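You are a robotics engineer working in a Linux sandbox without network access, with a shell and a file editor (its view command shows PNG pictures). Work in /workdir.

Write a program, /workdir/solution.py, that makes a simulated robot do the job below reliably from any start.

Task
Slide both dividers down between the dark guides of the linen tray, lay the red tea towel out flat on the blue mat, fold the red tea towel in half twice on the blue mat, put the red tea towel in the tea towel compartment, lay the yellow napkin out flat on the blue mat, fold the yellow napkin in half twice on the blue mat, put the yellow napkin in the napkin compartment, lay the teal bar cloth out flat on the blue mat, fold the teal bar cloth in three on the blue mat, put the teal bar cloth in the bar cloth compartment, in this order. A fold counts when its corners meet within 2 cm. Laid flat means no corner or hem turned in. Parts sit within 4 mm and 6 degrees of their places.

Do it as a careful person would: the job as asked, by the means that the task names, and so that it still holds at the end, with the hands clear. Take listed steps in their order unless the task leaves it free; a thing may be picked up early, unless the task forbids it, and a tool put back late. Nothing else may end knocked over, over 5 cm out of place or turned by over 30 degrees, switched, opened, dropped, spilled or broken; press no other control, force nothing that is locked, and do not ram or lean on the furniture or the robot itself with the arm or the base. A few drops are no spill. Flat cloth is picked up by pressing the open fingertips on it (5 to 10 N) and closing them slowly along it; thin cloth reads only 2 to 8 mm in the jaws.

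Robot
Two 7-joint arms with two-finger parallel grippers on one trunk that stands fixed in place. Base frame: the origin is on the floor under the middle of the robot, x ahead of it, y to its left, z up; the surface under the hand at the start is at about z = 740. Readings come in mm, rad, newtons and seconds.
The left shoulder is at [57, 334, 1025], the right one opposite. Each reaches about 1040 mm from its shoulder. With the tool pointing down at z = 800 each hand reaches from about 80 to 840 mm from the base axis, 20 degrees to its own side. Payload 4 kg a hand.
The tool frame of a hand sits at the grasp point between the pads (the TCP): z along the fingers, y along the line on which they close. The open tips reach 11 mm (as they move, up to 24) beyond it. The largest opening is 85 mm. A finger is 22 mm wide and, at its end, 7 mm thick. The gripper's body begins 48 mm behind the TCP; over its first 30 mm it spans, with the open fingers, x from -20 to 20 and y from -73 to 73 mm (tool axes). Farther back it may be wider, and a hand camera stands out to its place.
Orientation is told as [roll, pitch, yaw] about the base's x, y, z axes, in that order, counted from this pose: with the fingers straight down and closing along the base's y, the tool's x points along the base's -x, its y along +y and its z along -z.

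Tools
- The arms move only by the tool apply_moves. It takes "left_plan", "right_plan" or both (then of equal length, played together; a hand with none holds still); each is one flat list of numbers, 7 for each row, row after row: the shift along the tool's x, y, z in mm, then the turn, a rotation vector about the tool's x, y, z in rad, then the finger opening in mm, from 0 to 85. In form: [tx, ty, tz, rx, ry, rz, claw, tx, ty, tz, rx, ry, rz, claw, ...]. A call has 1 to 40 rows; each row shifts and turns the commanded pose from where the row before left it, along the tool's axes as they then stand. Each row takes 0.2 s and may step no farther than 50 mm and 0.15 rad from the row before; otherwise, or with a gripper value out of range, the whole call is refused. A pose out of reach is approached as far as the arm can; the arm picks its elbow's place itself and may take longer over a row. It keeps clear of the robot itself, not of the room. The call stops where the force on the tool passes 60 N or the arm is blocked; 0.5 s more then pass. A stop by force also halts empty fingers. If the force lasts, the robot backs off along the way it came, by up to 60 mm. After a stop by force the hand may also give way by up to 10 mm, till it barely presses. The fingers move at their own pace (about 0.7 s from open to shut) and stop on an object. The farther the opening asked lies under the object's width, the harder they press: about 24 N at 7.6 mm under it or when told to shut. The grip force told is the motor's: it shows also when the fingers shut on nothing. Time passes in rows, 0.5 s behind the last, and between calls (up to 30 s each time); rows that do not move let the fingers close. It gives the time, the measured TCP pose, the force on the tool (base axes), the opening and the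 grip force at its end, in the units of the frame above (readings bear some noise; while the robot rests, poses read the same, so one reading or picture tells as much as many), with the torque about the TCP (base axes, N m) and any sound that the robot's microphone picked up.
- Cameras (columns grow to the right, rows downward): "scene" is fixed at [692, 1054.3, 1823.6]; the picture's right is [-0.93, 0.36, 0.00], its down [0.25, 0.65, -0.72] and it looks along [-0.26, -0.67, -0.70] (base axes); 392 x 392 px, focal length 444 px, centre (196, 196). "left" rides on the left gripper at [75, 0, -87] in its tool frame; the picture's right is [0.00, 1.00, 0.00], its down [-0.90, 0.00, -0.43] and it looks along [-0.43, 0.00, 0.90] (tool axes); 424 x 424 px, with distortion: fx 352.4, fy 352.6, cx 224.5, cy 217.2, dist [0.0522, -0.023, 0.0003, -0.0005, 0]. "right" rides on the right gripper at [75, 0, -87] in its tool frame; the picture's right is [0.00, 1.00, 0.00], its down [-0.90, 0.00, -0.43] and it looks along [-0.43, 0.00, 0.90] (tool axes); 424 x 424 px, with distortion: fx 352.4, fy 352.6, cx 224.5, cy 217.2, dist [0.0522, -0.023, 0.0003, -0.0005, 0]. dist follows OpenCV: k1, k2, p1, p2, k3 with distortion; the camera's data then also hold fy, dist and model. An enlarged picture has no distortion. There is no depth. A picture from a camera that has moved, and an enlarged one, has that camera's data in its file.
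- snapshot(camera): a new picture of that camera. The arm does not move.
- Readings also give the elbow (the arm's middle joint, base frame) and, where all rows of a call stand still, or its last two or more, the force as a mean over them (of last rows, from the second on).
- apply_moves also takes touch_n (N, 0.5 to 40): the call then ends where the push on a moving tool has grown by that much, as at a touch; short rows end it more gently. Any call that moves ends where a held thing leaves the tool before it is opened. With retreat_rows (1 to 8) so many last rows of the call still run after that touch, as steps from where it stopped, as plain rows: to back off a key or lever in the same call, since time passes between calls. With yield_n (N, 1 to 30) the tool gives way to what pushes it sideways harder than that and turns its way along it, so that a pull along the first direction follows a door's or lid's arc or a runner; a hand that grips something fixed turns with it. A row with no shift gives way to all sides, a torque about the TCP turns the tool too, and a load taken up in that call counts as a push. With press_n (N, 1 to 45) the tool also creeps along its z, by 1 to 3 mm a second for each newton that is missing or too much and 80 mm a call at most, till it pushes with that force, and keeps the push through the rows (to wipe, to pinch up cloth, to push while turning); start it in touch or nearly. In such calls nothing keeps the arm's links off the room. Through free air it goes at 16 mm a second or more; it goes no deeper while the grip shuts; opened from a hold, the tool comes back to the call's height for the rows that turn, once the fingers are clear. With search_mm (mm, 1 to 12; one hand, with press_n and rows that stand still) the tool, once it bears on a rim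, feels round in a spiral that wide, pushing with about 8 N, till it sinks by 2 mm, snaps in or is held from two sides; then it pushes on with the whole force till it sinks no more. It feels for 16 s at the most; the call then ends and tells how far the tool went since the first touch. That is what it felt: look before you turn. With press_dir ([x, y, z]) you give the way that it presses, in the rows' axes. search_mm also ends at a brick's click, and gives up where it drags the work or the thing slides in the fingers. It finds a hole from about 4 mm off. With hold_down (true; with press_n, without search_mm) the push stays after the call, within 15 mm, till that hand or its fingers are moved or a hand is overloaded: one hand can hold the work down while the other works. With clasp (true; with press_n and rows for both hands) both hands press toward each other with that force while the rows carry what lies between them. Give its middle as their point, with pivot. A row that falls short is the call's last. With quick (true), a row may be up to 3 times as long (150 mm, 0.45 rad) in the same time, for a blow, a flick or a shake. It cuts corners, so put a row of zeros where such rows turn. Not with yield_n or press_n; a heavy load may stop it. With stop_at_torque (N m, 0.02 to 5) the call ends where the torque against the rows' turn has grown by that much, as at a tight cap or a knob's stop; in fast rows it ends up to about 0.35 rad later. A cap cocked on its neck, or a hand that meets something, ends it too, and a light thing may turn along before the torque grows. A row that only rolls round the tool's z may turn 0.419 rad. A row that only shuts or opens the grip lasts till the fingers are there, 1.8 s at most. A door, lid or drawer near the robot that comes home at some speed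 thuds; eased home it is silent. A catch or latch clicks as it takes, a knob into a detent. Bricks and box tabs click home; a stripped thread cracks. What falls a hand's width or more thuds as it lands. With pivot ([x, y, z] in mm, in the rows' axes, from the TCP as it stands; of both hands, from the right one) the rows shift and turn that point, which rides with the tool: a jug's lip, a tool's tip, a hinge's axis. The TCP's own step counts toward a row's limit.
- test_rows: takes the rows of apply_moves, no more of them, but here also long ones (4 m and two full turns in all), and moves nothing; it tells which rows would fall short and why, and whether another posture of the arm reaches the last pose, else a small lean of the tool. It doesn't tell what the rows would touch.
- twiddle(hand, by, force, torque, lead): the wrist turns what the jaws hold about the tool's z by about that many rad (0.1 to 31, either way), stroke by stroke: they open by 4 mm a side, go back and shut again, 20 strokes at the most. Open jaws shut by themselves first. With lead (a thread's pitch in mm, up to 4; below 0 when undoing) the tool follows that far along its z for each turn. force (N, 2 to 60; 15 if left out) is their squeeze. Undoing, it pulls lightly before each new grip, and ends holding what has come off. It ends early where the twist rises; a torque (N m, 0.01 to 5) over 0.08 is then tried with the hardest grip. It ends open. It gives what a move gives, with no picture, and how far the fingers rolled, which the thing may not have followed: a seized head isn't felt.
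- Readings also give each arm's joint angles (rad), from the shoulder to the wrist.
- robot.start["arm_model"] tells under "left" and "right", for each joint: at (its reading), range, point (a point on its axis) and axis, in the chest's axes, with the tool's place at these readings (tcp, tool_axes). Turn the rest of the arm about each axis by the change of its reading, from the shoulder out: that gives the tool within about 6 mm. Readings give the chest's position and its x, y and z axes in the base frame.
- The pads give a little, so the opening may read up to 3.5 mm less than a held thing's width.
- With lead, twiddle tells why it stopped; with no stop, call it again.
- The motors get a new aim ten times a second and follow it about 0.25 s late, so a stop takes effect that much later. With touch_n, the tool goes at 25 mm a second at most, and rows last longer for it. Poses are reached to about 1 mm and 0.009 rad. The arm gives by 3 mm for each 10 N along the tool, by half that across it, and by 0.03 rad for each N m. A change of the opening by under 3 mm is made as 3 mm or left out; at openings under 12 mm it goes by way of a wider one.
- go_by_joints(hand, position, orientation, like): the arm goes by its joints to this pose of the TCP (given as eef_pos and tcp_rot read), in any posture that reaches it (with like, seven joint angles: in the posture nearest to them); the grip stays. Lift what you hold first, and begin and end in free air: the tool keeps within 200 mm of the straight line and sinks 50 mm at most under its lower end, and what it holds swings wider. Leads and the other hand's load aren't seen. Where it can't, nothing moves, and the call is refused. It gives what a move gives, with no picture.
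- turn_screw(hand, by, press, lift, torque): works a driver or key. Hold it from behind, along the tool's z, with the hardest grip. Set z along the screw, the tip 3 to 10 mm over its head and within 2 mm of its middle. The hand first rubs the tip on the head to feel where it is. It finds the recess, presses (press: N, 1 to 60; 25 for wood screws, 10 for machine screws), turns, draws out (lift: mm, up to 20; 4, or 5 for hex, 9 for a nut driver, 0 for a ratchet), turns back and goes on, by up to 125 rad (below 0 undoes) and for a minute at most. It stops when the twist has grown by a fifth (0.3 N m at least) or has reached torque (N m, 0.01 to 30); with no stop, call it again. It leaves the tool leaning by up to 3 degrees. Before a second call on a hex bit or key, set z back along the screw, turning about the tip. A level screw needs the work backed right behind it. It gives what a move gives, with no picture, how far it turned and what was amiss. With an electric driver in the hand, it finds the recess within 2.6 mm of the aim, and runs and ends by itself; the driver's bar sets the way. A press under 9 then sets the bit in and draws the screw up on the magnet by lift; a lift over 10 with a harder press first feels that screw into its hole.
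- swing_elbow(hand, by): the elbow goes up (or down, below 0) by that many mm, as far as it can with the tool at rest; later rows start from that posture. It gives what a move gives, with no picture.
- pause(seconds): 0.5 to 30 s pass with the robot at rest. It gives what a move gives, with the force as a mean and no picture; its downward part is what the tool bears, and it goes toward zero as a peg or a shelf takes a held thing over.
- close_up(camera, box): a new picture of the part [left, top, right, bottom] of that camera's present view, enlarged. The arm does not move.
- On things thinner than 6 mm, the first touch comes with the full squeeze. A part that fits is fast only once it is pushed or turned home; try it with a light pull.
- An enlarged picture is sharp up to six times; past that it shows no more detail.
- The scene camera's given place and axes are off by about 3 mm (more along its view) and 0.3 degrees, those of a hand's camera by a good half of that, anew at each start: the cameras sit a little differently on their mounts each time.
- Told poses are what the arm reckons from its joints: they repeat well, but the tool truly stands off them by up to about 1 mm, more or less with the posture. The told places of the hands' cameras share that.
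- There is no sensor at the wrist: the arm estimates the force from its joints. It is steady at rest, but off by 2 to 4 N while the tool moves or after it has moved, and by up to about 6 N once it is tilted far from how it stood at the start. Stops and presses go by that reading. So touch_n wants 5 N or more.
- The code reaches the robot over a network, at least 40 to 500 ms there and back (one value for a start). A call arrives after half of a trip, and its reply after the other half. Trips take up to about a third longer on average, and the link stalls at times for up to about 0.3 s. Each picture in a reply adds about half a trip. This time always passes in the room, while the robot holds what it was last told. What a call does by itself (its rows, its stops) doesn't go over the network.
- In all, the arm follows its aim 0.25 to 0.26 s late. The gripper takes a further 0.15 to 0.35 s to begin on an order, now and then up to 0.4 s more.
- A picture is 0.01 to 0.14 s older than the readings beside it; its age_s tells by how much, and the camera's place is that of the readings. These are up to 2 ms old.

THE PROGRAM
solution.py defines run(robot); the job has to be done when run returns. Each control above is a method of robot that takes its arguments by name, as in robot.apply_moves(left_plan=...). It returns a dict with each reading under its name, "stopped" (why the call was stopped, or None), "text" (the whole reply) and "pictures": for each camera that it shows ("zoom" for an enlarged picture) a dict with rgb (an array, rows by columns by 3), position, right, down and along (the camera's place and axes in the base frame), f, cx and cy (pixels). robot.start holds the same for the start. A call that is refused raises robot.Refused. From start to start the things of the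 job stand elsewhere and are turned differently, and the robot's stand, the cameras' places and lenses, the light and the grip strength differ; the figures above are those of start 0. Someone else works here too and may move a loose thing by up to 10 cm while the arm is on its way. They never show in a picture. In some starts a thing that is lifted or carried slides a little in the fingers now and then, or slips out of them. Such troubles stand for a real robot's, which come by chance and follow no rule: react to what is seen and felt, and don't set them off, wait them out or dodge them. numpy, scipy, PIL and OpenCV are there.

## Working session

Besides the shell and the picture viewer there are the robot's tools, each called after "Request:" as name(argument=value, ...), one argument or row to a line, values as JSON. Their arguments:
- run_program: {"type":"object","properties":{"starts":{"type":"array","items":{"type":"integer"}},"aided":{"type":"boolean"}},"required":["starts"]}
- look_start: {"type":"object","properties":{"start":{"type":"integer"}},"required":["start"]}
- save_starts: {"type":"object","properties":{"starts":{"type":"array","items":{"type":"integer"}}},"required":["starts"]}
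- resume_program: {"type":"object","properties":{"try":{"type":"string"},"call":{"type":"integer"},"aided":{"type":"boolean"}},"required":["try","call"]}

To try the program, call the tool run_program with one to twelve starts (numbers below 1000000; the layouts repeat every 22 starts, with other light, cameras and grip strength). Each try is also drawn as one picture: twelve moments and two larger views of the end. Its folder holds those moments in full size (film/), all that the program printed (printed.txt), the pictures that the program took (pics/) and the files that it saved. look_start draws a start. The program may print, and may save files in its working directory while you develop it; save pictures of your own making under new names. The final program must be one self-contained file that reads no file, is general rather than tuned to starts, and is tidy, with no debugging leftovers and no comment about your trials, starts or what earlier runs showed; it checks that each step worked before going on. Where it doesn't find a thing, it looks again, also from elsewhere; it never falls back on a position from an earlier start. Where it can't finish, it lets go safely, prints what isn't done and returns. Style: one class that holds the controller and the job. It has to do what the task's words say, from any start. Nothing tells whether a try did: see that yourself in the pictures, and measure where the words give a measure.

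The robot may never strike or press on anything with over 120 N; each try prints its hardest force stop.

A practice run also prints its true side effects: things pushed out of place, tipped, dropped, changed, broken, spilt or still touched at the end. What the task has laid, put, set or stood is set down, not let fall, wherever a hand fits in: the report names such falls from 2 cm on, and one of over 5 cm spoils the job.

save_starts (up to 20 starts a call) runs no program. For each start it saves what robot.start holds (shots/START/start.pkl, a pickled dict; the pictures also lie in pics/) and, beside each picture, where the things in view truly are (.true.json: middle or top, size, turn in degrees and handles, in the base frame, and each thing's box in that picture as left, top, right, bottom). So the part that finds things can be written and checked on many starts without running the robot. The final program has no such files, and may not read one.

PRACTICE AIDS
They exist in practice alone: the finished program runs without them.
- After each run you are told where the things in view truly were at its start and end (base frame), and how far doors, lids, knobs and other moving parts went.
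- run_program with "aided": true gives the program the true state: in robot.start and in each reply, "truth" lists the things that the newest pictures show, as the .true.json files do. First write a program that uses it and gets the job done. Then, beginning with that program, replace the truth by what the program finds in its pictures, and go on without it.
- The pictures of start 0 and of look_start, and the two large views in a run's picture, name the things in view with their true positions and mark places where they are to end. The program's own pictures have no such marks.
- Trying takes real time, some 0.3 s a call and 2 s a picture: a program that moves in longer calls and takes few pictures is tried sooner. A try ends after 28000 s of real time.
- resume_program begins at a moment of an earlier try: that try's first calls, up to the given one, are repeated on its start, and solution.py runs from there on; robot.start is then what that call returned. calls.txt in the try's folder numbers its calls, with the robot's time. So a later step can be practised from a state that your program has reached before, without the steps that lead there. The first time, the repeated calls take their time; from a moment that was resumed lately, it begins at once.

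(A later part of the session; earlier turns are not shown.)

```bash
cd /workdir; for s in 144 145 146 147 148 149 150 151 152 153 154 155; do echo "== $s"; grep -h "RES" runs/076_start$s/log.txt | cut -c1-170; done
```

```text
== 144
[ 27    68   80] RES shut [4.70]
[ 28    69   83] RES pinched [3.60]
[ 45    93  149] RES choice {yaw: 1.37, spot: [  15.15  -60.53 -323.35], roll: -0.14, slant: 0.08, cost: 0.95, risk: 0.00, sure: True}
[155   418  970] RES flaws [22.10, 2.71, 10.75, 17.70]
[155   418  970] RES stage red none (0.21, 807.0, [[485, 95, 743], [465, 51, 789], [437, -44, 754], [433, 6, 743]]) pairs [48. 48. 50. 50.] spread 147.0
[160   439 1012] RES shut [6.50]
[161   441 1017] RES pinched [2.90]
[182   468 1096] RES choice {yaw: 0.55, spot: [   8.88  -13.46 -257.69], roll: -0.14, slant: 0.18, cost: 1.34, risk: 0.05, sure: True}
[216   525 1240] RES choice {yaw: -1.97, spot: [   7.79   10.91 -365.03], roll: -0.28, slant: 0.08, cost: 1.33, risk: 0.10, sure: True}
[272   738 1767] RES taut 347.14
[274   742 1787] RES taut 348.90
[282   754 1818] RES flaws [1.05, 0.66, 0.83, 0.99]
[282   754 1818] RES stage red none (0.95, 757.0, [[565, -198, 743], [292, -194, 743], [327, 215, 747], [580, 175, 743]]) pairs [273. 273. 256. 256.] spread 477.0
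[287   773 1848] RES shut [4.70]
[288   774 1851] RES pinched [2.10]
[325   825 1977] RES choice {yaw: 1.08, spot: [  43.88   31.76 -310.32], roll: -0.14, slant: 0.68, cost: 1.91, risk: 0.00, sure: True}
[367   991 2353] RES time up
== 145
[ 32    80   91] RES shut [4.80]
[ 33    82   96] RES pinched [2.00]
[ 50   106  165] RES choice {yaw: 2.22, spot: [  21.16  -51.03 -225.94], roll: 0.14, slant: 0.18, cost: 0.86, risk: 0.00, sure: True}
[ 75   201  415] RES taut 222.65
[ 77   205  428] RES taut 223.13
[ 85   218  471] RES flaws [0.57, 0.42, 0.40, 0.45]
[ 85   218  471] RES stage yellow 0 (0.98, 750.0, [[286, 143, 743], [559, 128, 743], [556, -139, 743], [283, -131, 743]]) pairs [273. 267. 267. 273.] spread 390.0
[ 89   229  486] RES shut [2.00, 2.00]
[ 92   231  492] RES pinched [2.00, 2.00]
[ 99   241  515] RES flaws [13.53, 0.51, 0.52, 10.81]
[ 99   241  515] RES flaws [0.27, 0.40, 0.59]
[ 99   241  515] RES stage yellow 1 (0.5, 761.0, [[374, 102, 743], [380, 95, 743], [376, -174, 743], [375, -174, 744]]) pairs [9. 9. 1. 1.] spread 276.0
[104   253  527] RES shut [2.00]
[106   255  532] RES pinched [2.00]
[118   271  578] RES held left 2.0 29.3
[122   276  592] RES ends [[487, 113], [362, 95], [524, -163], [384, -174]] [437, -139] (0.46, 772.0, [[361, 88, 745], [367, 83, 746], [384, -169, 743], [384, -169, 744]]
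[128   287  621] RES flaws [9.78, 0.16, 16.82]
[128   287  621] RES flaws [0.13, 0.16, 0.37]
[128   287  621] RES stage yellow 2 (0.26, 769.0, [[379, -177, 744], [381, -162, 746], [383, -170, 743], [383, -170, 744]]) pairs [8. 8. 0. 0.] spread 15.0
[134   294  627] RES corner 1
[134   294  627] RES variant 0 {'gap': 7, 'low': 1, 'inset': 50}
[134   294  627] RES stage yellow 2 (0.26, 769.0, [[379, -177, 744], [381, -162, 746], [383, -170, 743], [383, -170, 744]]) pairs [8. 8. 0. 0.] spread 15.0
[139   308  651] RES shut [3.20]
[141   309  659] RES pinched [2.80]
[154   327  732] RES held right 2.8 29.8
[166   345  780] RES put yellow [39.63] (0.25, 789.0, [[381, -176, 744], [391, -29, 743], [387, -178, 743], [379, -173, 743]]) spread 149.0
[172   351  786] RES corner 2
[180   377  835] RES shut [5.60]
[181   379  841] RES pinched [1.50]
[190   392  890] RES choice {yaw: 2.70, spot: [  33.45    9.78 -306.72], roll: 0.00, slant: 0.59, cost: 1.04, risk: 0.00, sure: True}
[214   470 1081] RES taut 212.77
[216   475 1095] RES taut 213.74
[224   490 1125] RES flaws [0.40, 0.37, 0.35, 0.36]
[224   490 1125] RES stage yellow 0 (0.98, 750.0, [[270, -145, 743], [288, 125, 743], [559, 109, 743], [546, -159, 743]]) pairs [271. 271. 268. 268.] spread 385.0
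[228   503 1145] RES shut [2.40, 2.00]
[231   504 1150] RES pinched [2.00, 2.00]
[238   515 1178] RES flaws [13.31, 0.67, 0.83, 10.65]
[238   515 1178] RES flaws [0.61, 0.52, 0.64]
[238   515 1178] RES stage yellow 1 (0.5, 756.0, [[374, -177, 743], [378, 96, 743], [387, 101, 743], [376, -171, 743]]) pairs [ 6. 10. 10.  6.] spread 278.0
[243   528 1191] RES shut [9.20]
[245   530 1196] RES pinched [8.80]
[257   546 1239] RES held left 2.0 29.9
[261   550 1252] RES ends [[484, 117], [363, 99], [525, -166], [381, -177]] [438, -142] (0.48, 766.0, [[380, -176, 743], [365, 90, 747], [363, 96, 744], [381, -170, 743]]
[267   562 1282] RES flaws [8.87, 1.19, 14.87]
[267   562 1282] RES flaws [1.96, 1.19, 2.31]
[267   562 1282] RES stage yellow none (0.28, 761.0, [[380, -177, 743], [377, -174, 746], [362, -155, 748], [380, -172, 743]]) pairs [ 4.  4. 24.  4.] spread 28.0
[272   580 1309] RES shut [1.50]
[273   581 1312] RES pinched [1.50]
[286   600 1360] RES choice {yaw: 3.18, spot: [ -59.34  -24.46 -253.53], roll: -0.28, slant: 0.56, cost: 0.78, risk: 0.00, sure: True}
[311   688 1580] RES taut 226.56
[314   695 1595] RES taut 227.35
[322   708 1622] RES flaws [0.44, 0.43, 0.53, 0.52]
[322   708 1622] RES stage yellow 0 (0.96, 748.0, [[558, -147, 743], [557, 120, 744], [282, 124, 743], [283, -150, 743]]) pairs [267. 267. 274. 274.] spread 387.0
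[326   719 1638] RES shut [2.00, 2.40]
[329   721 1644] RES pinched [2.00, 2.00]
[336   731 1668] RES flaws [14.59, 0.96, 0.48, 11.84]
[336   731 1668] RES flaws [1.29, 0.75, 0.06]
[336   731 1668] RES stage yellow none (0.47, 768.0, [[381, -181, 743], [379, 91, 743], [377, 90, 744], [403, -184, 744]]) pairs [22.  2.  2. 22.] spread 276.0
[341   754 1705] RES shut [4.80]
[342   755 1710] RES pinched [2.00]
[359   779 1776] RES choice {yaw: 2.62, spot: [   2.32    8.13 -211.11], roll: -0.14, slant: 0.38, cost: 1.16, risk: 0.00, sure: True}
[387   886 2022] RES taut 225.09
[389   891 2034] RES taut 223.88
[397   903 2060] RES flaws [0.54, 0.55, 0.27, 0.57]
[397   903 2060] RES stage yellow 0 (0.98, 749.0, [[285, -148, 743], [556, -146, 744], [551, 125, 743], [276, 124, 743]]) pairs [271. 271. 271. 272.] spread 389.0
[401   914 2074] RES shut [2.00, 2.00]
[404   916 2079] RES pinched [2.00, 2.00]
[411   927 2107] RES flaws [13.46, 0.37, 0.44, 10.56]
[411   927 2107] RES flaws [0.37, 0.29, 0.44]
[411   927 2107] RES stage yellow 1 (0.51, 756.0, [[378, -177, 743], [375, -176, 743], [378, 98, 743], [374, 98, 743]]) pairs [3. 3. 4. 4.] spread 275.0
[416   940 2123] RES shut [9.70]
[418   942 2128] RES pinched [9.70]
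[430   958 2174] RES held left 2.0 30.0
[434   962 2187] RES ends [[472, 112], [348, 82], [528, -165], [386, -180]] [449, -139] (0.47, 764.0, [[387, -179, 743], [383, -178, 743], [348, 85, 743], [360, 86, 744]]
[440   973 2215] RES flaws [9.45, 0.77, 16.06]
[440   973 2215] RES flaws [0.80, 0.77, 1.13]
[440   973 2215] RES stage yellow 2 (0.26, 768.0, [[386, -177, 744], [382, -178, 743], [372, -162, 743], [387, -171, 745]]) pairs [ 4.  4. 17.  6.] spread 21.0
[446   979 2221] RES corner 3
[446   979 2221] RES variant 0 {'over': 14, 'low': 0, 'inset': 50}
[446   979 2221] RES stage yellow 2 (0.26, 768.0, [[386, -177, 744], [382, -178, 743], [372, -162, 743], [387, -171, 745]]) pairs [ 4.  4. 17.  6.] spread 21.0
[451   992 2244] RES shut [6.90]
[453   993 2249] RES pinched [5.20]
[465  1010 2308] RES held right 2.8 29.9
[476  1027 2358] RES put yellow [1.80] (0.26, 764.0, [[380, -183, 744], [378, -184, 743], [385, -174, 746], [389, -179, 745]]) spread 12.0
[482  1033 2364] RES corner 4
[482  1033 2364] RES time up
== 146
[ 27    67   78] RES shut [4.20]
[ 28    68   81] RES pinched [3.00]
[ 75   136  248] RES flaws [23.50, 1.92, 1.42, 21.28]
[ 75   136  248] RES stage red none (0.16, 804.0, [[483, -140, 743], [362, -71, 744], [411, -130, 761], [502, -167, 755]]) pairs [33. 77. 73. 33.] spread 170.0
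[ 80   157  312] RES shut [7.20]
[ 81   158  316] RES pinched [4.60]
[106   188  438] RES choice {yaw: 1.12, spot: [  -9.58  -12.87 -197.9 ], roll: -0.42, slant: 0.70, cost: 1.22, risk: 0.00, sure: True}
[164   411 1005] RES taut 333.44
[166   416 1019] RES taut 346.12
[174   427 1044] RES flaws [1.22, 1.17, 0.21, 0.96]
[174   427 1044] RES stage red none (0.96, 757.0, [[295, 98, 743], [567, 109, 752], [588, -300, 755], [321, -314, 746]]) pairs [272. 272. 267. 267.] spread 494.0
[179   443 1061] RES shut [2.30]
[180   444 1063] RES pinched [2.30]
[189   457 1098] RES choice {yaw: 3.42, spot: [  57.21   10.56 -311.73], roll: 0.00, slant: 0.79, cost: 1.45, risk: 0.00, sure: True}
[231   622 1482] RES taut 369.45
[233   627 1496] RES taut 375.54
[241   639 1519] RES flaws [0.43, 0.27, 0.29, 0.33]
[241   639 1519] RES stage red 0 (0.98, 749.0, [[292, -290, 743], [566, -292, 743], [573, 116, 744], [298, 123, 743]]) pairs [274. 274. 275. 275.] spread 494.0
[245   648 1532] RES shut [2.30, 2.30]
[248   649 1536] RES pinched [2.30, 2.30]
[255   659 1558] RES flaws [13.60, 0.44, 0.43, 10.72]
[255   659 1558] RES flaws [0.17, 0.35, 0.37]
[255   659 1558] RES stage red 1 (0.51, 754.0, [[373, -273, 745], [376, -269, 743], [377, 142, 745], [373, 142, 748]]) pairs [5. 5. 4. 4.] spread 415.0
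[260   670 1571] RES shut [2.70]
[262   671 1575] RES pinched [2.30]
[274   685 1622] RES held left 2.3 22.5
[278   689 1634] RES ends [[495, 169], [372, 151], [520, -255], [381, -260]] [427, -228] (0.48, 767.0, [[382, -263, 745], [384, -259, 743], [372, 145, 747], [370, 130, 74
[284   700 1660] RES flaws [9.68, 0.48, 25.96]
[284   700 1660] RES flaws [0.33, 0.48, 0.84]
[284   700 1660] RES stage red 2 (0.27, 755.0, [[383, -265, 745], [385, -261, 743], [375, -259, 748], [376, -261, 747]]) pairs [4. 4. 2. 2.] spread 10.0
[290   704 1666] RES corner 1
[299   723 1691] RES variant 1 {'over': 14, 'low': 0, 'inset': 50}
[299   723 1691] RES stage red 2 (0.27, 755.0, [[383, -190, 745], [385, -186, 743], [375, -184, 748], [377, -186, 747]]) pairs [4. 4. 3. 3.] spread 10.0
[304   735 1709] RES shut [7.20]
[306   736 1715] RES pinched [7.20]
[318   750 1764] RES held right 4.2 22.9
[329   768 1825] RES put red [4.03] (0.26, 758.0, [[393, -197, 745], [394, -196, 743], [389, -191, 747], [388, -193, 745]]) spread 7.0
[335   773 1831] RES corner 2
[335   773 1831] RES variant 2 {'unpinch': 1, 'gap': 10, 'low': 1, 'inset': 36}
[335   773 1831] RES stage red 2 (0.26, 758.0, [[393, -197, 745], [394, -196, 743], [389, -191, 747], [388, -193, 745]]) pairs [1. 1. 2. 2.] spread 7.0
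[340   786 1854] RES shut [8.00]
[342   787 1859] RES pinched [7.60]
[356   805 1918] RES held right 4.2 22.9
[368   823 1972] RES put red [3.25] (0.25, 760.0, [[384, -187, 745], [384, -186, 743], [383, -182, 747], [382, -184, 746]]) spread 5.0
[374   828 1978] RES corner 3
[374   828 1978] RES variant 3 {'low': 1, 'inset': 36}
[374   828 1978] RES stage red 2 (0.25, 760.0, [[384, -187, 745], [384, -186, 743], [383, -182, 747], [382, -184, 746]]) pairs [1. 1. 2. 2.] spread 5.0
[379   841 1997] RES shut [11.80]
[381   842 2001] RES pinched [10.60]
[393   856 2041] RES held right 7.6 22.9
[405   875 2092] RES put red [4.55] (0.25, 770.0, [[363, -178, 745], [360, -174, 744], [377, -175, 748], [376, -177, 746]]) spread 17.0
[411   880 2099] RES corner 4
[411   880 2099] RES variant 4 {'gap': 12, 'low': 0, 'inset': 50}
[411   880 2099] RES stage red 2 (0.25, 770.0, [[363, -178, 745], [360, -174, 744], [377, -175, 748], [376, -177, 746]]) pairs [5. 5. 2. 2.] spread 17.0
[416   892 2120] RES shut [6.10]
[418   894 2128] RES pinched [5.30]
[431   909 2189] RES held right 4.9 22.9
[442   926 2243] RES put red [2.23] (0.24, 773.0, [[368, -172, 744], [376, -182, 744], [375, -161, 748], [376, -162, 746]]) spread 21.0
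[448   931 2248] RES corner 5
[448   931 2248] RES variant 5 {'gap': 7, 'low': 1, 'inset': 50}
[448   931 2248] RES stage red 2 (0.24, 773.0, [[368, -172, 744], [376, -182, 744], [375, -161, 748], [376, -162, 746]]) pairs [13. 13.  1.  1.] spread 21.0
[453   944 2269] RES shut [10.60]
[455   945 2274] RES pinched [10.30]
[468   962 2327] RES held right 4.2 23.2
[480   980 2382] RES put red [3.34] (0.25, 766.0, [[369, -190, 745], [375, -198, 744], [366, -168, 747], [367, -168, 745]]) spread 31.0
[486   985 2390] RES corner 6
[486   985 2390] RES time up
== 147
[ 27    66   90] RES shut [2.00]
[ 28    66   93] RES pinched [2.00]
[ 53    95  175] RES choice {yaw: 2.34, spot: [ -48.22   26.54 -214.7 ], roll: 0.00, slant: 0.89, cost: 1.33, risk: 0.00, sure: True}
[ 74   152  320] RES taut 198.64
[ 76   158  340] RES taut 214.04
[ 84   172  375] RES flaws [0.70, 0.62, 0.39, 0.67]
[ 84   172  375] RES stage yellow 0 (0.98, 748.0, [[555, -138, 743], [282, -131, 743], [278, 138, 743], [551, 132, 743]]) pairs [270. 269. 269. 270.] spread 391.0
[ 88   188  399] RES shut [2.40, 2.40]
[ 91   189  404] RES pinched [2.40, 2.40]
[ 98   198  438] RES flaws [13.56, 0.67, 0.74, 10.84]
[ 98   198  438] RES flaws [0.24, 0.52, 0.75]
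[ 98   198  438] RES stage yellow 1 (0.49, 758.0, [[381, -179, 743], [376, -170, 743], [375, 102, 743], [378, 94, 743]]) pairs [10. 10.  9.  9.] spread 281.0
[103   210  458] RES shut [2.40]
[105   211  464] RES pinched [2.40]
[117   226  524] RES held left 2.0 21.6
[121   230  545] RES ends [[479, 100], [361, 115], [522, -161], [379, -176]] [432, -141] (0.46, 769.0, [[388, -174, 743], [383, -165, 743], [370, 102, 754], [374, 95, 753
[127   241  577] RES flaws [9.75, 0.49, 16.57]
[127   241  577] RES flaws [0.21, 0.49, 0.62]
[127   241  577] RES stage yellow 2 (0.26, 773.0, [[388, -174, 743], [385, -167, 743], [379, -181, 743], [379, -167, 746]]) pairs [ 8.  6. 11.  6.] spread 15.0
[133   246  582] RES corner 1
[133   246  582] RES variant 0 {'unpinch': 1, 'gap': 10, 'low': 1, 'inset': 36}
[133   246  582] RES stage yellow 2 (0.26, 773.0, [[388, -174, 743], [385, -167, 743], [379, -181, 743], [379, -167, 746]]) pairs [ 8.  6. 11.  6.] spread 15.0
[138   259  604] RES shut [6.80]
[140   261  611] RES pinched [2.40]
[154   280  671] RES held right 2.8 21.8
[166   299  713] RES put yellow [11.47] (0.24, 770.0, [[362, -146, 743], [374, -150, 744], [366, -155, 746], [374, -143, 746]]) spread 14.0
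[172   303  718] RES corner 2
[172   303  718] RES variant 1 {'low': 1, 'inset': 36}
[172   303  718] RES stage yellow 2 (0.24, 770.0, [[362, -146, 743], [374, -150, 744], [366, -155, 746], [374, -143, 746]]) pairs [10.  7.  9.  7.] spread 14.0
[177   317  742] RES shut [9.20]
[179   319  749] RES pinched [8.40]
[191   334  802] RES held right 3.2 10.0
[203   352  850] RES put yellow [4.74] (0.25, 780.0, [[361, -150, 743], [371, -152, 744], [382, -165, 746], [400, -155, 746]]) spread 39.0
[209   356  855] RES corner 3
[209   356  855] RES variant 2 {'gap': 12, 'low': 0, 'inset': 50}
[209   356  855] RES stage yellow 2 (0.25, 780.0, [[361, -150, 743], [371, -152, 744], [382, -165, 746], [400, -155, 746]]) pairs [10. 10. 17. 21.] spread 39.0
[214   369  879] RES shut [3.60]
[216   370  884] RES pinched [3.20]
[229   387  973] RES held right 3.2 2.3
[240   404 1050] RES put yellow [11.57] (0.26, 777.0, [[369, -177, 743], [380, -183, 743], [396, -185, 747], [408, -163, 746]]) spread 41.0
[246   409 1056] RES corner 4
[246   409 1056] RES variant 3 {'gap': 7, 'low': 1, 'inset': 50}
[246   409 1056] RES stage yellow 2 (0.26, 777.0, [[369, -177, 743], [380, -183, 743], [396, -185, 747], [408, -163, 746]]) pairs [13. 13. 16. 25.] spread 41.0
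< truncated lines 219-562 >
...ll: -0.14, slant: 0.48, cost: 0.83, risk: 0.00, sure: True}
[112   362  838] RES taut 336.88
[115   369  856] RES taut 347.97
[123   383  889] RES flaws [0.75, 0.94, 0.59, 0.89]
[123   383  889] RES stage red 0 (0.97, 757.0, [[566, 206, 743], [291, 199, 744], [301, -215, 743], [577, -196, 743]]) pairs [275. 275. 277. 277.] spread 497.0
[127   395  909] RES shut [2.00, 8.90]
[130   397  916] RES pinched [2.00, 8.90]
[143   419  955] RES flaws [1.63, 0.80, 0.73, 1.60]
[143   419  955] RES flaws [17.89, 0.63, 16.72]
[143   419  955] RES stage red none (0.94, 758.0, [[564, 201, 743], [291, 193, 744], [310, -215, 743], [576, -197, 743]]) pairs [273. 273. 267. 267.] spread 487.0
[148   441  994] RES shut [2.00]
[149   442  998] RES pinched [2.00]
[186   504 1171] RES choice {yaw: 2.54, spot: [  19.55  -16.8  -273.59], roll: -0.00, slant: 0.29, cost: 1.17, risk: 0.15, sure: True}
[233   712 1659] RES taut 369.04
[235   717 1672] RES taut 372.87
[243   730 1700] RES flaws [0.27, 0.56, 0.59, 0.41]
[243   730 1700] RES stage red 0 (0.99, 749.0, [[572, 215, 743], [299, 224, 744], [291, -190, 743], [565, -191, 744]]) pairs [273. 273. 274. 274.] spread 493.0
[247   743 1720] RES shut [2.00, 2.00]
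[250   745 1729] RES pinched [2.00, 2.00]
[257   756 1756] RES flaws [13.47, 0.53, 0.54, 10.75]
[257   756 1756] RES flaws [0.37, 0.41, 0.56]
[257   756 1756] RES stage red 1 (0.51, 759.0, [[380, 241, 743], [375, 241, 745], [373, -174, 744], [376, -168, 743]]) pairs [5. 5. 7. 7.] spread 415.0
[262   770 1772] RES shut [2.60]
[264   772 1778] RES pinched [2.60]
[276   790 1836] RES held left 2.3 44.9
[280   796 1858] RES ends [[484, 261], [360, 258], [523, -152], [382, -162]] [436, -128] (0.48, 768.0, [[369, 246, 748], [367, 244, 748], [385, -164, 744], [387, -158, 74
[286   809 1897] RES flaws [9.66, 0.48, 26.03]
[286   809 1897] RES flaws [0.38, 0.48, 0.91]
[286   809 1897] RES stage red 2 (0.27, 757.0, [[379, -159, 748], [378, -164, 746], [384, -165, 744], [386, -159, 743]]) pairs [5. 5. 6. 6.] spread 9.0
[292   816 1904] RES corner 1
[301   839 1939] RES variant 1 {'low': 1, 'inset': 50}
[301   839 1939] RES stage red 2 (0.27, 757.0, [[380, -86, 748], [379, -90, 746], [385, -92, 744], [387, -86, 743]]) pairs [4. 4. 6. 6.] spread 9.0
[306   853 1962] RES shut [7.30]
[308   856 1972] RES pinched [3.60]
[320   875 2049] RES held right 3.6 44.4
[332   898 2107] RES put red [5.07] (0.26, 761.0, [[382, -76, 748], [378, -83, 746], [377, -86, 744], [368, -76, 743]]) spread 14.0
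[338   906 2114] RES corner 2
[338   906 2114] RES variant 2 {'gap': 12, 'low': 1, 'inset': 50}
[338   906 2114] RES stage red 2 (0.26, 761.0, [[382, -76, 748], [378, -83, 746], [377, -86, 744], [368, -76, 743]]) pairs [ 8.  3.  3. 12.] spread 14.0
[343   920 2134] RES shut [5.00]
[345   922 2141] RES pinched [4.30]
[358   944 2216] RES held right 4.0 36.0
[370   965 2277] RES put red [7.53] (0.26, 766.0, [[377, -53, 750], [372, -59, 747], [371, -67, 744], [359, -57, 743]]) spread 18.0
[376   972 2284] RES corner 3
[376   972 2284] RES variant 3 {'gap': 7, 'low': 0, 'inset': 36}
[376   972 2284] RES stage red 2 (0.26, 766.0, [[377, -53, 750], [372, -59, 747], [371, -67, 744], [359, -57, 743]]) pairs [ 8.  8.  8. 13.] spread 18.0
[381   987 2309] RES shut [2.60]
[383   989 2315] RES pinched [2.60]
[396  1010 2389] RES held right 3.6 44.5
[407  1030 2443] RES put red [18.13] (0.26, 773.0, [[376, -35, 748], [373, -44, 746], [369, -56, 745], [339, -56, 743]]) spread 43.0
[413  1037 2450] RES corner 4
[416  1040 2453] RES time up
== 154
[ 27    68   90] RES shut [8.00]
[ 28    68   93] RES pinched [7.70]
[ 49   101  186] RES choice {yaw: 1.22, spot: [  36.72  -45.64 -230.34], roll: 0.28, slant: 0.46, cost: 1.45, risk: 0.00, sure: True}
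[ 71   175  383] RES taut 209.12
[ 73   180  396] RES taut 215.55
[ 81   194  440] RES flaws [0.06, 0.46, 0.38, 0.38]
[ 81   194  440] RES stage yellow 0 (0.98, 747.0, [[553, -77, 743], [559, 192, 744], [286, 210, 744], [278, -64, 743]]) pairs [269. 269. 274. 274.] spread 392.0
[ 85   204  461] RES shut [1.90, 1.90]
[ 88   206  468] RES pinched [1.90, 1.90]
[ 95   217  507] RES flaws [13.09, 0.35, 0.47, 10.58]
[ 95   217  507] RES flaws [0.93, 0.28, 0.90]
[ 95   217  507] RES stage yellow 1 (0.5, 754.0, [[379, -78, 743], [381, 193, 743], [376, 201, 744], [377, -74, 744]]) pairs [4. 9. 9. 4.] spread 279.0
[100   230  522] RES shut [8.00]
[102   232  528] RES pinched [0.00]
[108   243  559] RES shut [1.90]
[110   244  563] RES pinched [1.60]
[122   260  611] RES held left 1.9 29.0
[126   266  627] RES ends [[478, 220], [342, 197], [521, -63], [382, -82]] [450, -41] (0.49, 767.0, [[384, -79, 743], [354, 189, 743], [350, 196, 745], [381, -75, 744]])
[132   277  653] RES flaws [9.55, 0.45, 16.57]
[132   277  653] RES flaws [0.60, 0.45, 0.62]
[132   277  653] RES stage yellow 2 (0.26, 764.0, [[384, -79, 743], [379, -74, 747], [381, -87, 743], [381, -74, 744]]) pairs [6. 2. 9. 2.] spread 13.0
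[138   284  659] RES corner 1
[138   284  659] RES variant 0 {'gap': 12, 'low': 1, 'inset': 50}
[138   284  659] RES stage yellow 2 (0.26, 764.0, [[384, -79, 743], [379, -74, 747], [381, -87, 743], [381, -74, 744]]) pairs [6. 2. 9. 2.] spread 13.0
[143   298  682] RES shut [7.20]
[145   300  688] RES pinched [5.10]
[158   319  761] RES held right 3.2 28.9
[170   339  811] RES put yellow [4.04] (0.26, 761.0, [[384, -82, 743], [395, -65, 750], [382, -78, 743], [392, -83, 744]]) spread 20.0
[176   345  817] RES corner 2
[176   345  817] RES variant 1 {'gap': 7, 'low': 0, 'inset': 36}
[176   345  817] RES stage yellow 2 (0.26, 761.0, [[384, -82, 743], [395, -65, 750], [382, -78, 743], [392, -83, 744]]) pairs [ 4. 18.  4.  8.] spread 20.0
[181   359  837] RES shut [6.40]
[183   361  845] RES pinched [3.50]
[196   379  933] RES held right 2.9 28.8
[207   398 1008] RES put yellow [8.21] (0.27, 771.0, [[377, -89, 743], [405, -68, 750], [384, -82, 745], [378, -88, 744]]) spread 35.0
[213   404 1015] RES corner 3
[213   404 1015] RES variant 2 {'over': 14, 'low': 1, 'inset': 36}
[213   404 1015] RES stage yellow 2 (0.27, 771.0, [[377, -89, 743], [405, -68, 750], [384, -82, 745], [378, -88, 744]]) pairs [ 1. 25.  8.  1.] spread 35.0
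[218   418 1046] RES shut [6.10]
[220   420 1053] RES pinched [4.80]
[232   437 1118] RES held right 2.4 29.3
[238   446 1134] RES variant 3 {'unpinch': 1, 'gap': 10, 'low': 1, 'inset': 50}
[238   446 1134] RES stage yellow 2 (0.26, 772.0, [[377, -101, 743], [395, -73, 746], [380, -91, 745], [376, -100, 744]]) pairs [ 1. 23. 10.  1.] spread 33.0
[243   460 1153] RES shut [8.30]
[245   462 1159] RES pinched [4.80]
[259   482 1227] RES held right 2.9 11.3
[271   501 1274] RES put yellow [41.39] (0.3, 776.0, [[363, -75, 743], [458, 81, 752], [384, -68, 745], [368, -75, 744]]) spread 183.0
[277   508 1280] RES corner 4
[285   532 1325] RES shut [5.10]
[286   534 1330] RES pinched [2.40]
[311   570 1440] RES choice {yaw: 4.25, spot: [   7.58  -20.78 -196.02], roll: 0.14, slant: 0.38, cost: 1.47, risk: 0.00, sure: True}
[336   661 1672] RES taut 237.04
[340   669 1689] RES taut 244.71
[348   683 1723] RES flaws [0.28, 0.39, 0.29, 0.47]
[348   683 1723] RES stage yellow 0 (0.98, 755.0, [[550, -86, 743], [278, -58, 743], [289, 208, 743], [565, 186, 744]]) pairs [272. 266. 266. 272.] spread 393.0
[352   699 1755] RES shut [1.90, 1.90]
[355   701 1760] RES pinched [1.90, 1.90]
[362   712 1785] RES flaws [13.40, 0.82, 0.94, 10.98]
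[362   712 1785] RES flaws [0.46, 0.64, 1.38]
[362   712 1785] RES stage yellow none (0.5, 765.0, [[388, -84, 743], [378, -68, 743], [376, 201, 743], [378, 191, 743]]) pairs [19. 19. 10. 10.] spread 285.0
[367   735 1820] RES shut [4.00]
[368   736 1823] RES pinched [3.50]
[393   770 1937] RES choice {yaw: 4.48, spot: [  44.12   -4.14 -182.69], roll: -0.00, slant: 0.49, cost: 1.24, risk: 0.00, sure: True}
[412   831 2106] RES taut 206.54
[416   838 2126] RES taut 225.06
[424   852 2157] RES flaws [0.56, 0.63, 0.61, 0.63]
[424   852 2157] RES stage yellow 0 (0.97, 750.0, [[551, -56, 743], [558, 208, 744], [287, 224, 743], [281, -52, 743]]) pairs [264. 264. 271. 270.] spread 385.0
[428   867 2185] RES shut [6.70, 6.70]
[432   870 2194] RES pinched [1.90, 1.90]
[439   880 2222] RES flaws [13.23, 0.62, 0.76, 10.56]
[439   880 2222] RES flaws [0.71, 0.49, 0.82]
[439   880 2222] RES stage yellow 1 (0.5, 758.0, [[382, -72, 747], [385, 198, 743], [376, 204, 744], [377, -73, 749]]) pairs [ 5. 11. 11.  5.] spread 277.0
[444   893 2237] RES shut [3.20]
[446   895 2243] RES pinched [1.60]
[458   911 2288] RES held left 1.9 28.8
[462   916 2306] RES ends [[480, 213], [346, 199], [519, -68], [380, -83]] [445, -44] (0.5, 765.0, [[386, -75, 747], [356, 190, 743], [352, 196, 746], [382, -77, 749]])
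[468   928 2338] RES flaws [9.58, 0.30, 16.33]
[468   928 2338] RES flaws [0.54, 0.30, 0.85]
[468   928 2338] RES stage yellow 2 (0.27, 763.0, [[385, -76, 745], [378, -73, 749], [377, -85, 748], [382, -78, 747]]) pairs [4. 6. 9. 4.] spread 12.0
[474   935 2345] RES corner 5
[474   935 2345] RES variant 0 {'low': 0, 'inset': 50}
[474   935 2345] RES stage yellow 2 (0.27, 763.0, [[385, -76, 745], [378, -73, 749], [377, -85, 748], [382, -78, 747]]) pairs [4. 6. 9. 4.] spread 12.0
[479   949 2363] RES shut [6.70]
[481   951 2373] RES pinched [4.00]
[493   968 2443] RES held right 2.9 28.8
[504   987 2499] RES put yellow [5.29] (0.26, 760.0, [[380, -76, 745], [376, -56, 746], [374, -75, 747], [376, -73, 746]]) spread 20.0
[510   994 2506] RES corner 6
[510   994 2506] RES time up
== 155
[ 32    76   73] RES shut [3.10]
[ 33    77   77] RES pinched [1.70]
[ 70   129  206] RES choice {yaw: 5.28, spot: [  59.92  -24.59 -259.43], roll: 0.14, slant: 0.68, cost: 2.33, risk: 0.10, sure: False}
[107   187  378] RES choice {yaw: -4.55, spot: [  48.56    7.54 -300.91], roll: -0.28, slant: 0.75, cost: 1.25, risk: 0.00, sure: True}
[128   258  572] RES taut 212.38
[130   264  586] RES taut 219.77
[142   289  625] RES flaws [0.06, 0.55, 0.23, 0.26]
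[142   289  625] RES stage yellow 0 (0.99, 746.0, [[330, 184, 743], [329, -92, 744], [603, -94, 743], [608, 177, 743]]) pairs [276. 274. 271. 271.] spread 390.0
[146   304  655] RES shut [5.60, 2.00]
[150   307  664] RES pinched [2.00, 2.00]
[157   318  687] RES flaws [13.36, 0.47, 0.61, 10.67]
[157   318  687] RES flaws [0.52, 0.37, 0.50]
[157   318  687] RES stage yellow 1 (0.51, 757.0, [[375, 148, 744], [380, -129, 745], [384, -131, 743], [378, 140, 743]]) pairs [9. 4. 4. 9.] spread 279.0
[162   331  702] RES shut [3.60]
[164   332  707] RES pinched [1.70]
[176   347  746] RES held left 2.0 30.7
[180   351  757] RES ends [[484, 166], [348, 143], [519, -120], [380, -135]] [447, -96] (0.49, 765.0, [[350, 140, 746], [384, -134, 745], [388, -136, 743], [353, 133, 743
[186   361  781] RES flaws [9.45, 0.43, 16.20]
[186   361  781] RES flaws [0.81, 0.43, 0.99]
[186   361  781] RES stage yellow 2 (0.26, 759.0, [[376, -134, 744], [382, -134, 743], [386, -136, 743], [373, -120, 750]]) pairs [ 6.  4.  4. 14.] spread 21.0
[192   367  788] RES corner 1
[192   367  788] RES variant 0 {'gap': 7, 'low': 0, 'inset': 36}
[192   367  788] RES stage yellow 2 (0.26, 759.0, [[376, -134, 744], [382, -134, 743], [386, -136, 743], [373, -120, 750]]) pairs [ 6.  4.  4. 14.] spread 21.0
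[197   380  808] RES shut [9.20]
[199   381  813] RES pinched [8.40]
[212   398  884] RES held right 2.0 30.9
[218   407  909] RES variant 1 {'over': 14, 'low': 1, 'inset': 36}
[218   407  909] RES stage yellow 2 (0.25, 761.0, [[338, -103, 745], [340, -104, 744], [341, -109, 743], [355, -96, 751]]) pairs [ 2.  2.  5. 17.] spread 19.0
[223   419  928] RES shut [8.10]
[225   420  940] RES pinched [5.60]
[237   436 1010] RES held right 2.8 30.7
[249   454 1058] RES put yellow [8.55] (0.26, 763.0, [[389, -138, 745], [377, -136, 744], [379, -135, 743], [404, -128, 749]]) spread 28.0
[255   459 1064] RES corner 2
[255   459 1064] RES variant 2 {'unpinch': 1, 'gap': 10, 'low': 1, 'inset': 50}
[255   459 1064] RES stage yellow 2 (0.26, 763.0, [[389, -138, 745], [377, -136, 744], [379, -135, 743], [404, -128, 749]]) pairs [10.  2.  2. 18.] spread 28.0
[260   472 1081] RES shut [6.40]
[262   474 1088] RES pinched [3.60]
[276   492 1143] RES held right 2.8 30.9
[288   510 1189] RES put yellow [12.75] (0.26, 765.0, [[388, -123, 746], [374, -118, 745], [372, -115, 743], [401, -116, 749]]) spread 29.0
[294   515 1195] RES corner 3
[294   515 1195] RES variant 3 {'low': 0, 'inset': 50}
[294   515 1195] RES stage yellow 2 (0.26, 765.0, [[388, -123, 746], [374, -118, 745], [372, -115, 743], [401, -116, 749]]) pairs [15.  4.  4. 15.] spread 29.0
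[299   528 1212] RES shut [3.90]
[301   529 1219] RES pinched [3.60]
[313   544 1278] RES held right 2.8 31.1
[324   561 1324] RES put yellow [8.35] (0.27, 765.0, [[400, -138, 746], [381, -135, 744], [381, -132, 743], [417, -130, 749]]) spread 36.0
[330   567 1330] RES corner 4
[330   567 1330] RES variant 4 {'gap': 12, 'low': 1, 'inset': 36}
[330   567 1330] RES stage yellow 2 (0.27, 765.0, [[400, -138, 746], [381, -135, 744], [381, -132, 743], [417, -130, 749]]) pairs [19.  3.  3. 19.] spread 36.0
[335   580 1349] RES shut [3.90]
[337   581 1355] RES pinched [3.90]
[350   598 1430] RES held right 2.8 6.8
[362   616 1488] RES put yellow [9.48] (0.26, 768.0, [[405, -136, 745], [379, -128, 744], [382, -127, 743], [407, -115, 748]]) spread 31.0
[368   622 1493] RES corner 5
[368   622 1493] RES variant 5 {'gap': 7, 'low': 1, 'inset': 36}
[368   622 1493] RES stage yellow 2 (0.26, 768.0, [[405, -136, 745], [379, -128, 744], [382, -127, 743], [407, -115, 748]]) pairs [21.  3.  3. 21.] spread 31.0
[373   635 1514] RES shut [8.10]
[375   637 1521] RES pinched [3.90]
[388   656 1596] RES held right 2.8 30.7
[400   673 1645] RES put yellow [12.78] (0.27, 768.0, [[386, -113, 747], [362, -100, 743], [367, -110, 743], [399, -94, 755]]) spread 37.0
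[406   679 1651] RES corner 6
[406   679 1651] RES variant 6 {'over': 14, 'low': 0, 'inset': 50}
[406   679 1651] RES stage yellow 2 (0.27, 768.0, [[386, -113, 747], [362, -100, 743], [367, -110, 743], [399, -94, 755]]) pairs [19. 11. 11. 23.] spread 37.0
[411   692 1671] RES shut [6.40]
[413   693 1679] RES pinched [5.30]
[425   710 1739] RES held right 2.8 30.5
[436   728 1798] RES put yellow [22.74] (0.27, 766.0, [[426, -154, 749], [387, -145, 745], [389, -146, 743], [423, -133, 748]]) spread 40.0
[442   733 1803] RES corner 7
[450   752 1838] RES shut [2.50]
[451   753 1843] RES pinched [2.50]
[476   784 1940] RES choice {yaw: 3.61, spot: [ -11.04  -18.97 -151.64], roll: 0.14, slant: 0.48, cost: 1.08, risk: 0.00, sure: True}
[545   908 2245] RES choice {yaw: -3.81, spot: [ -10.81   64.63 -215.37], roll: 0.42, slant: 0.26, cost: 2.47, risk: 0.05, sure: False}
[572   947 2342] RES choice {yaw: -4.07, spot: [   0.94   62.01 -216.39], roll: 0.14, slant: 0.38, cost: 1.31, risk: 0.10, sure: True}
[574   950 2350] RES time up
```

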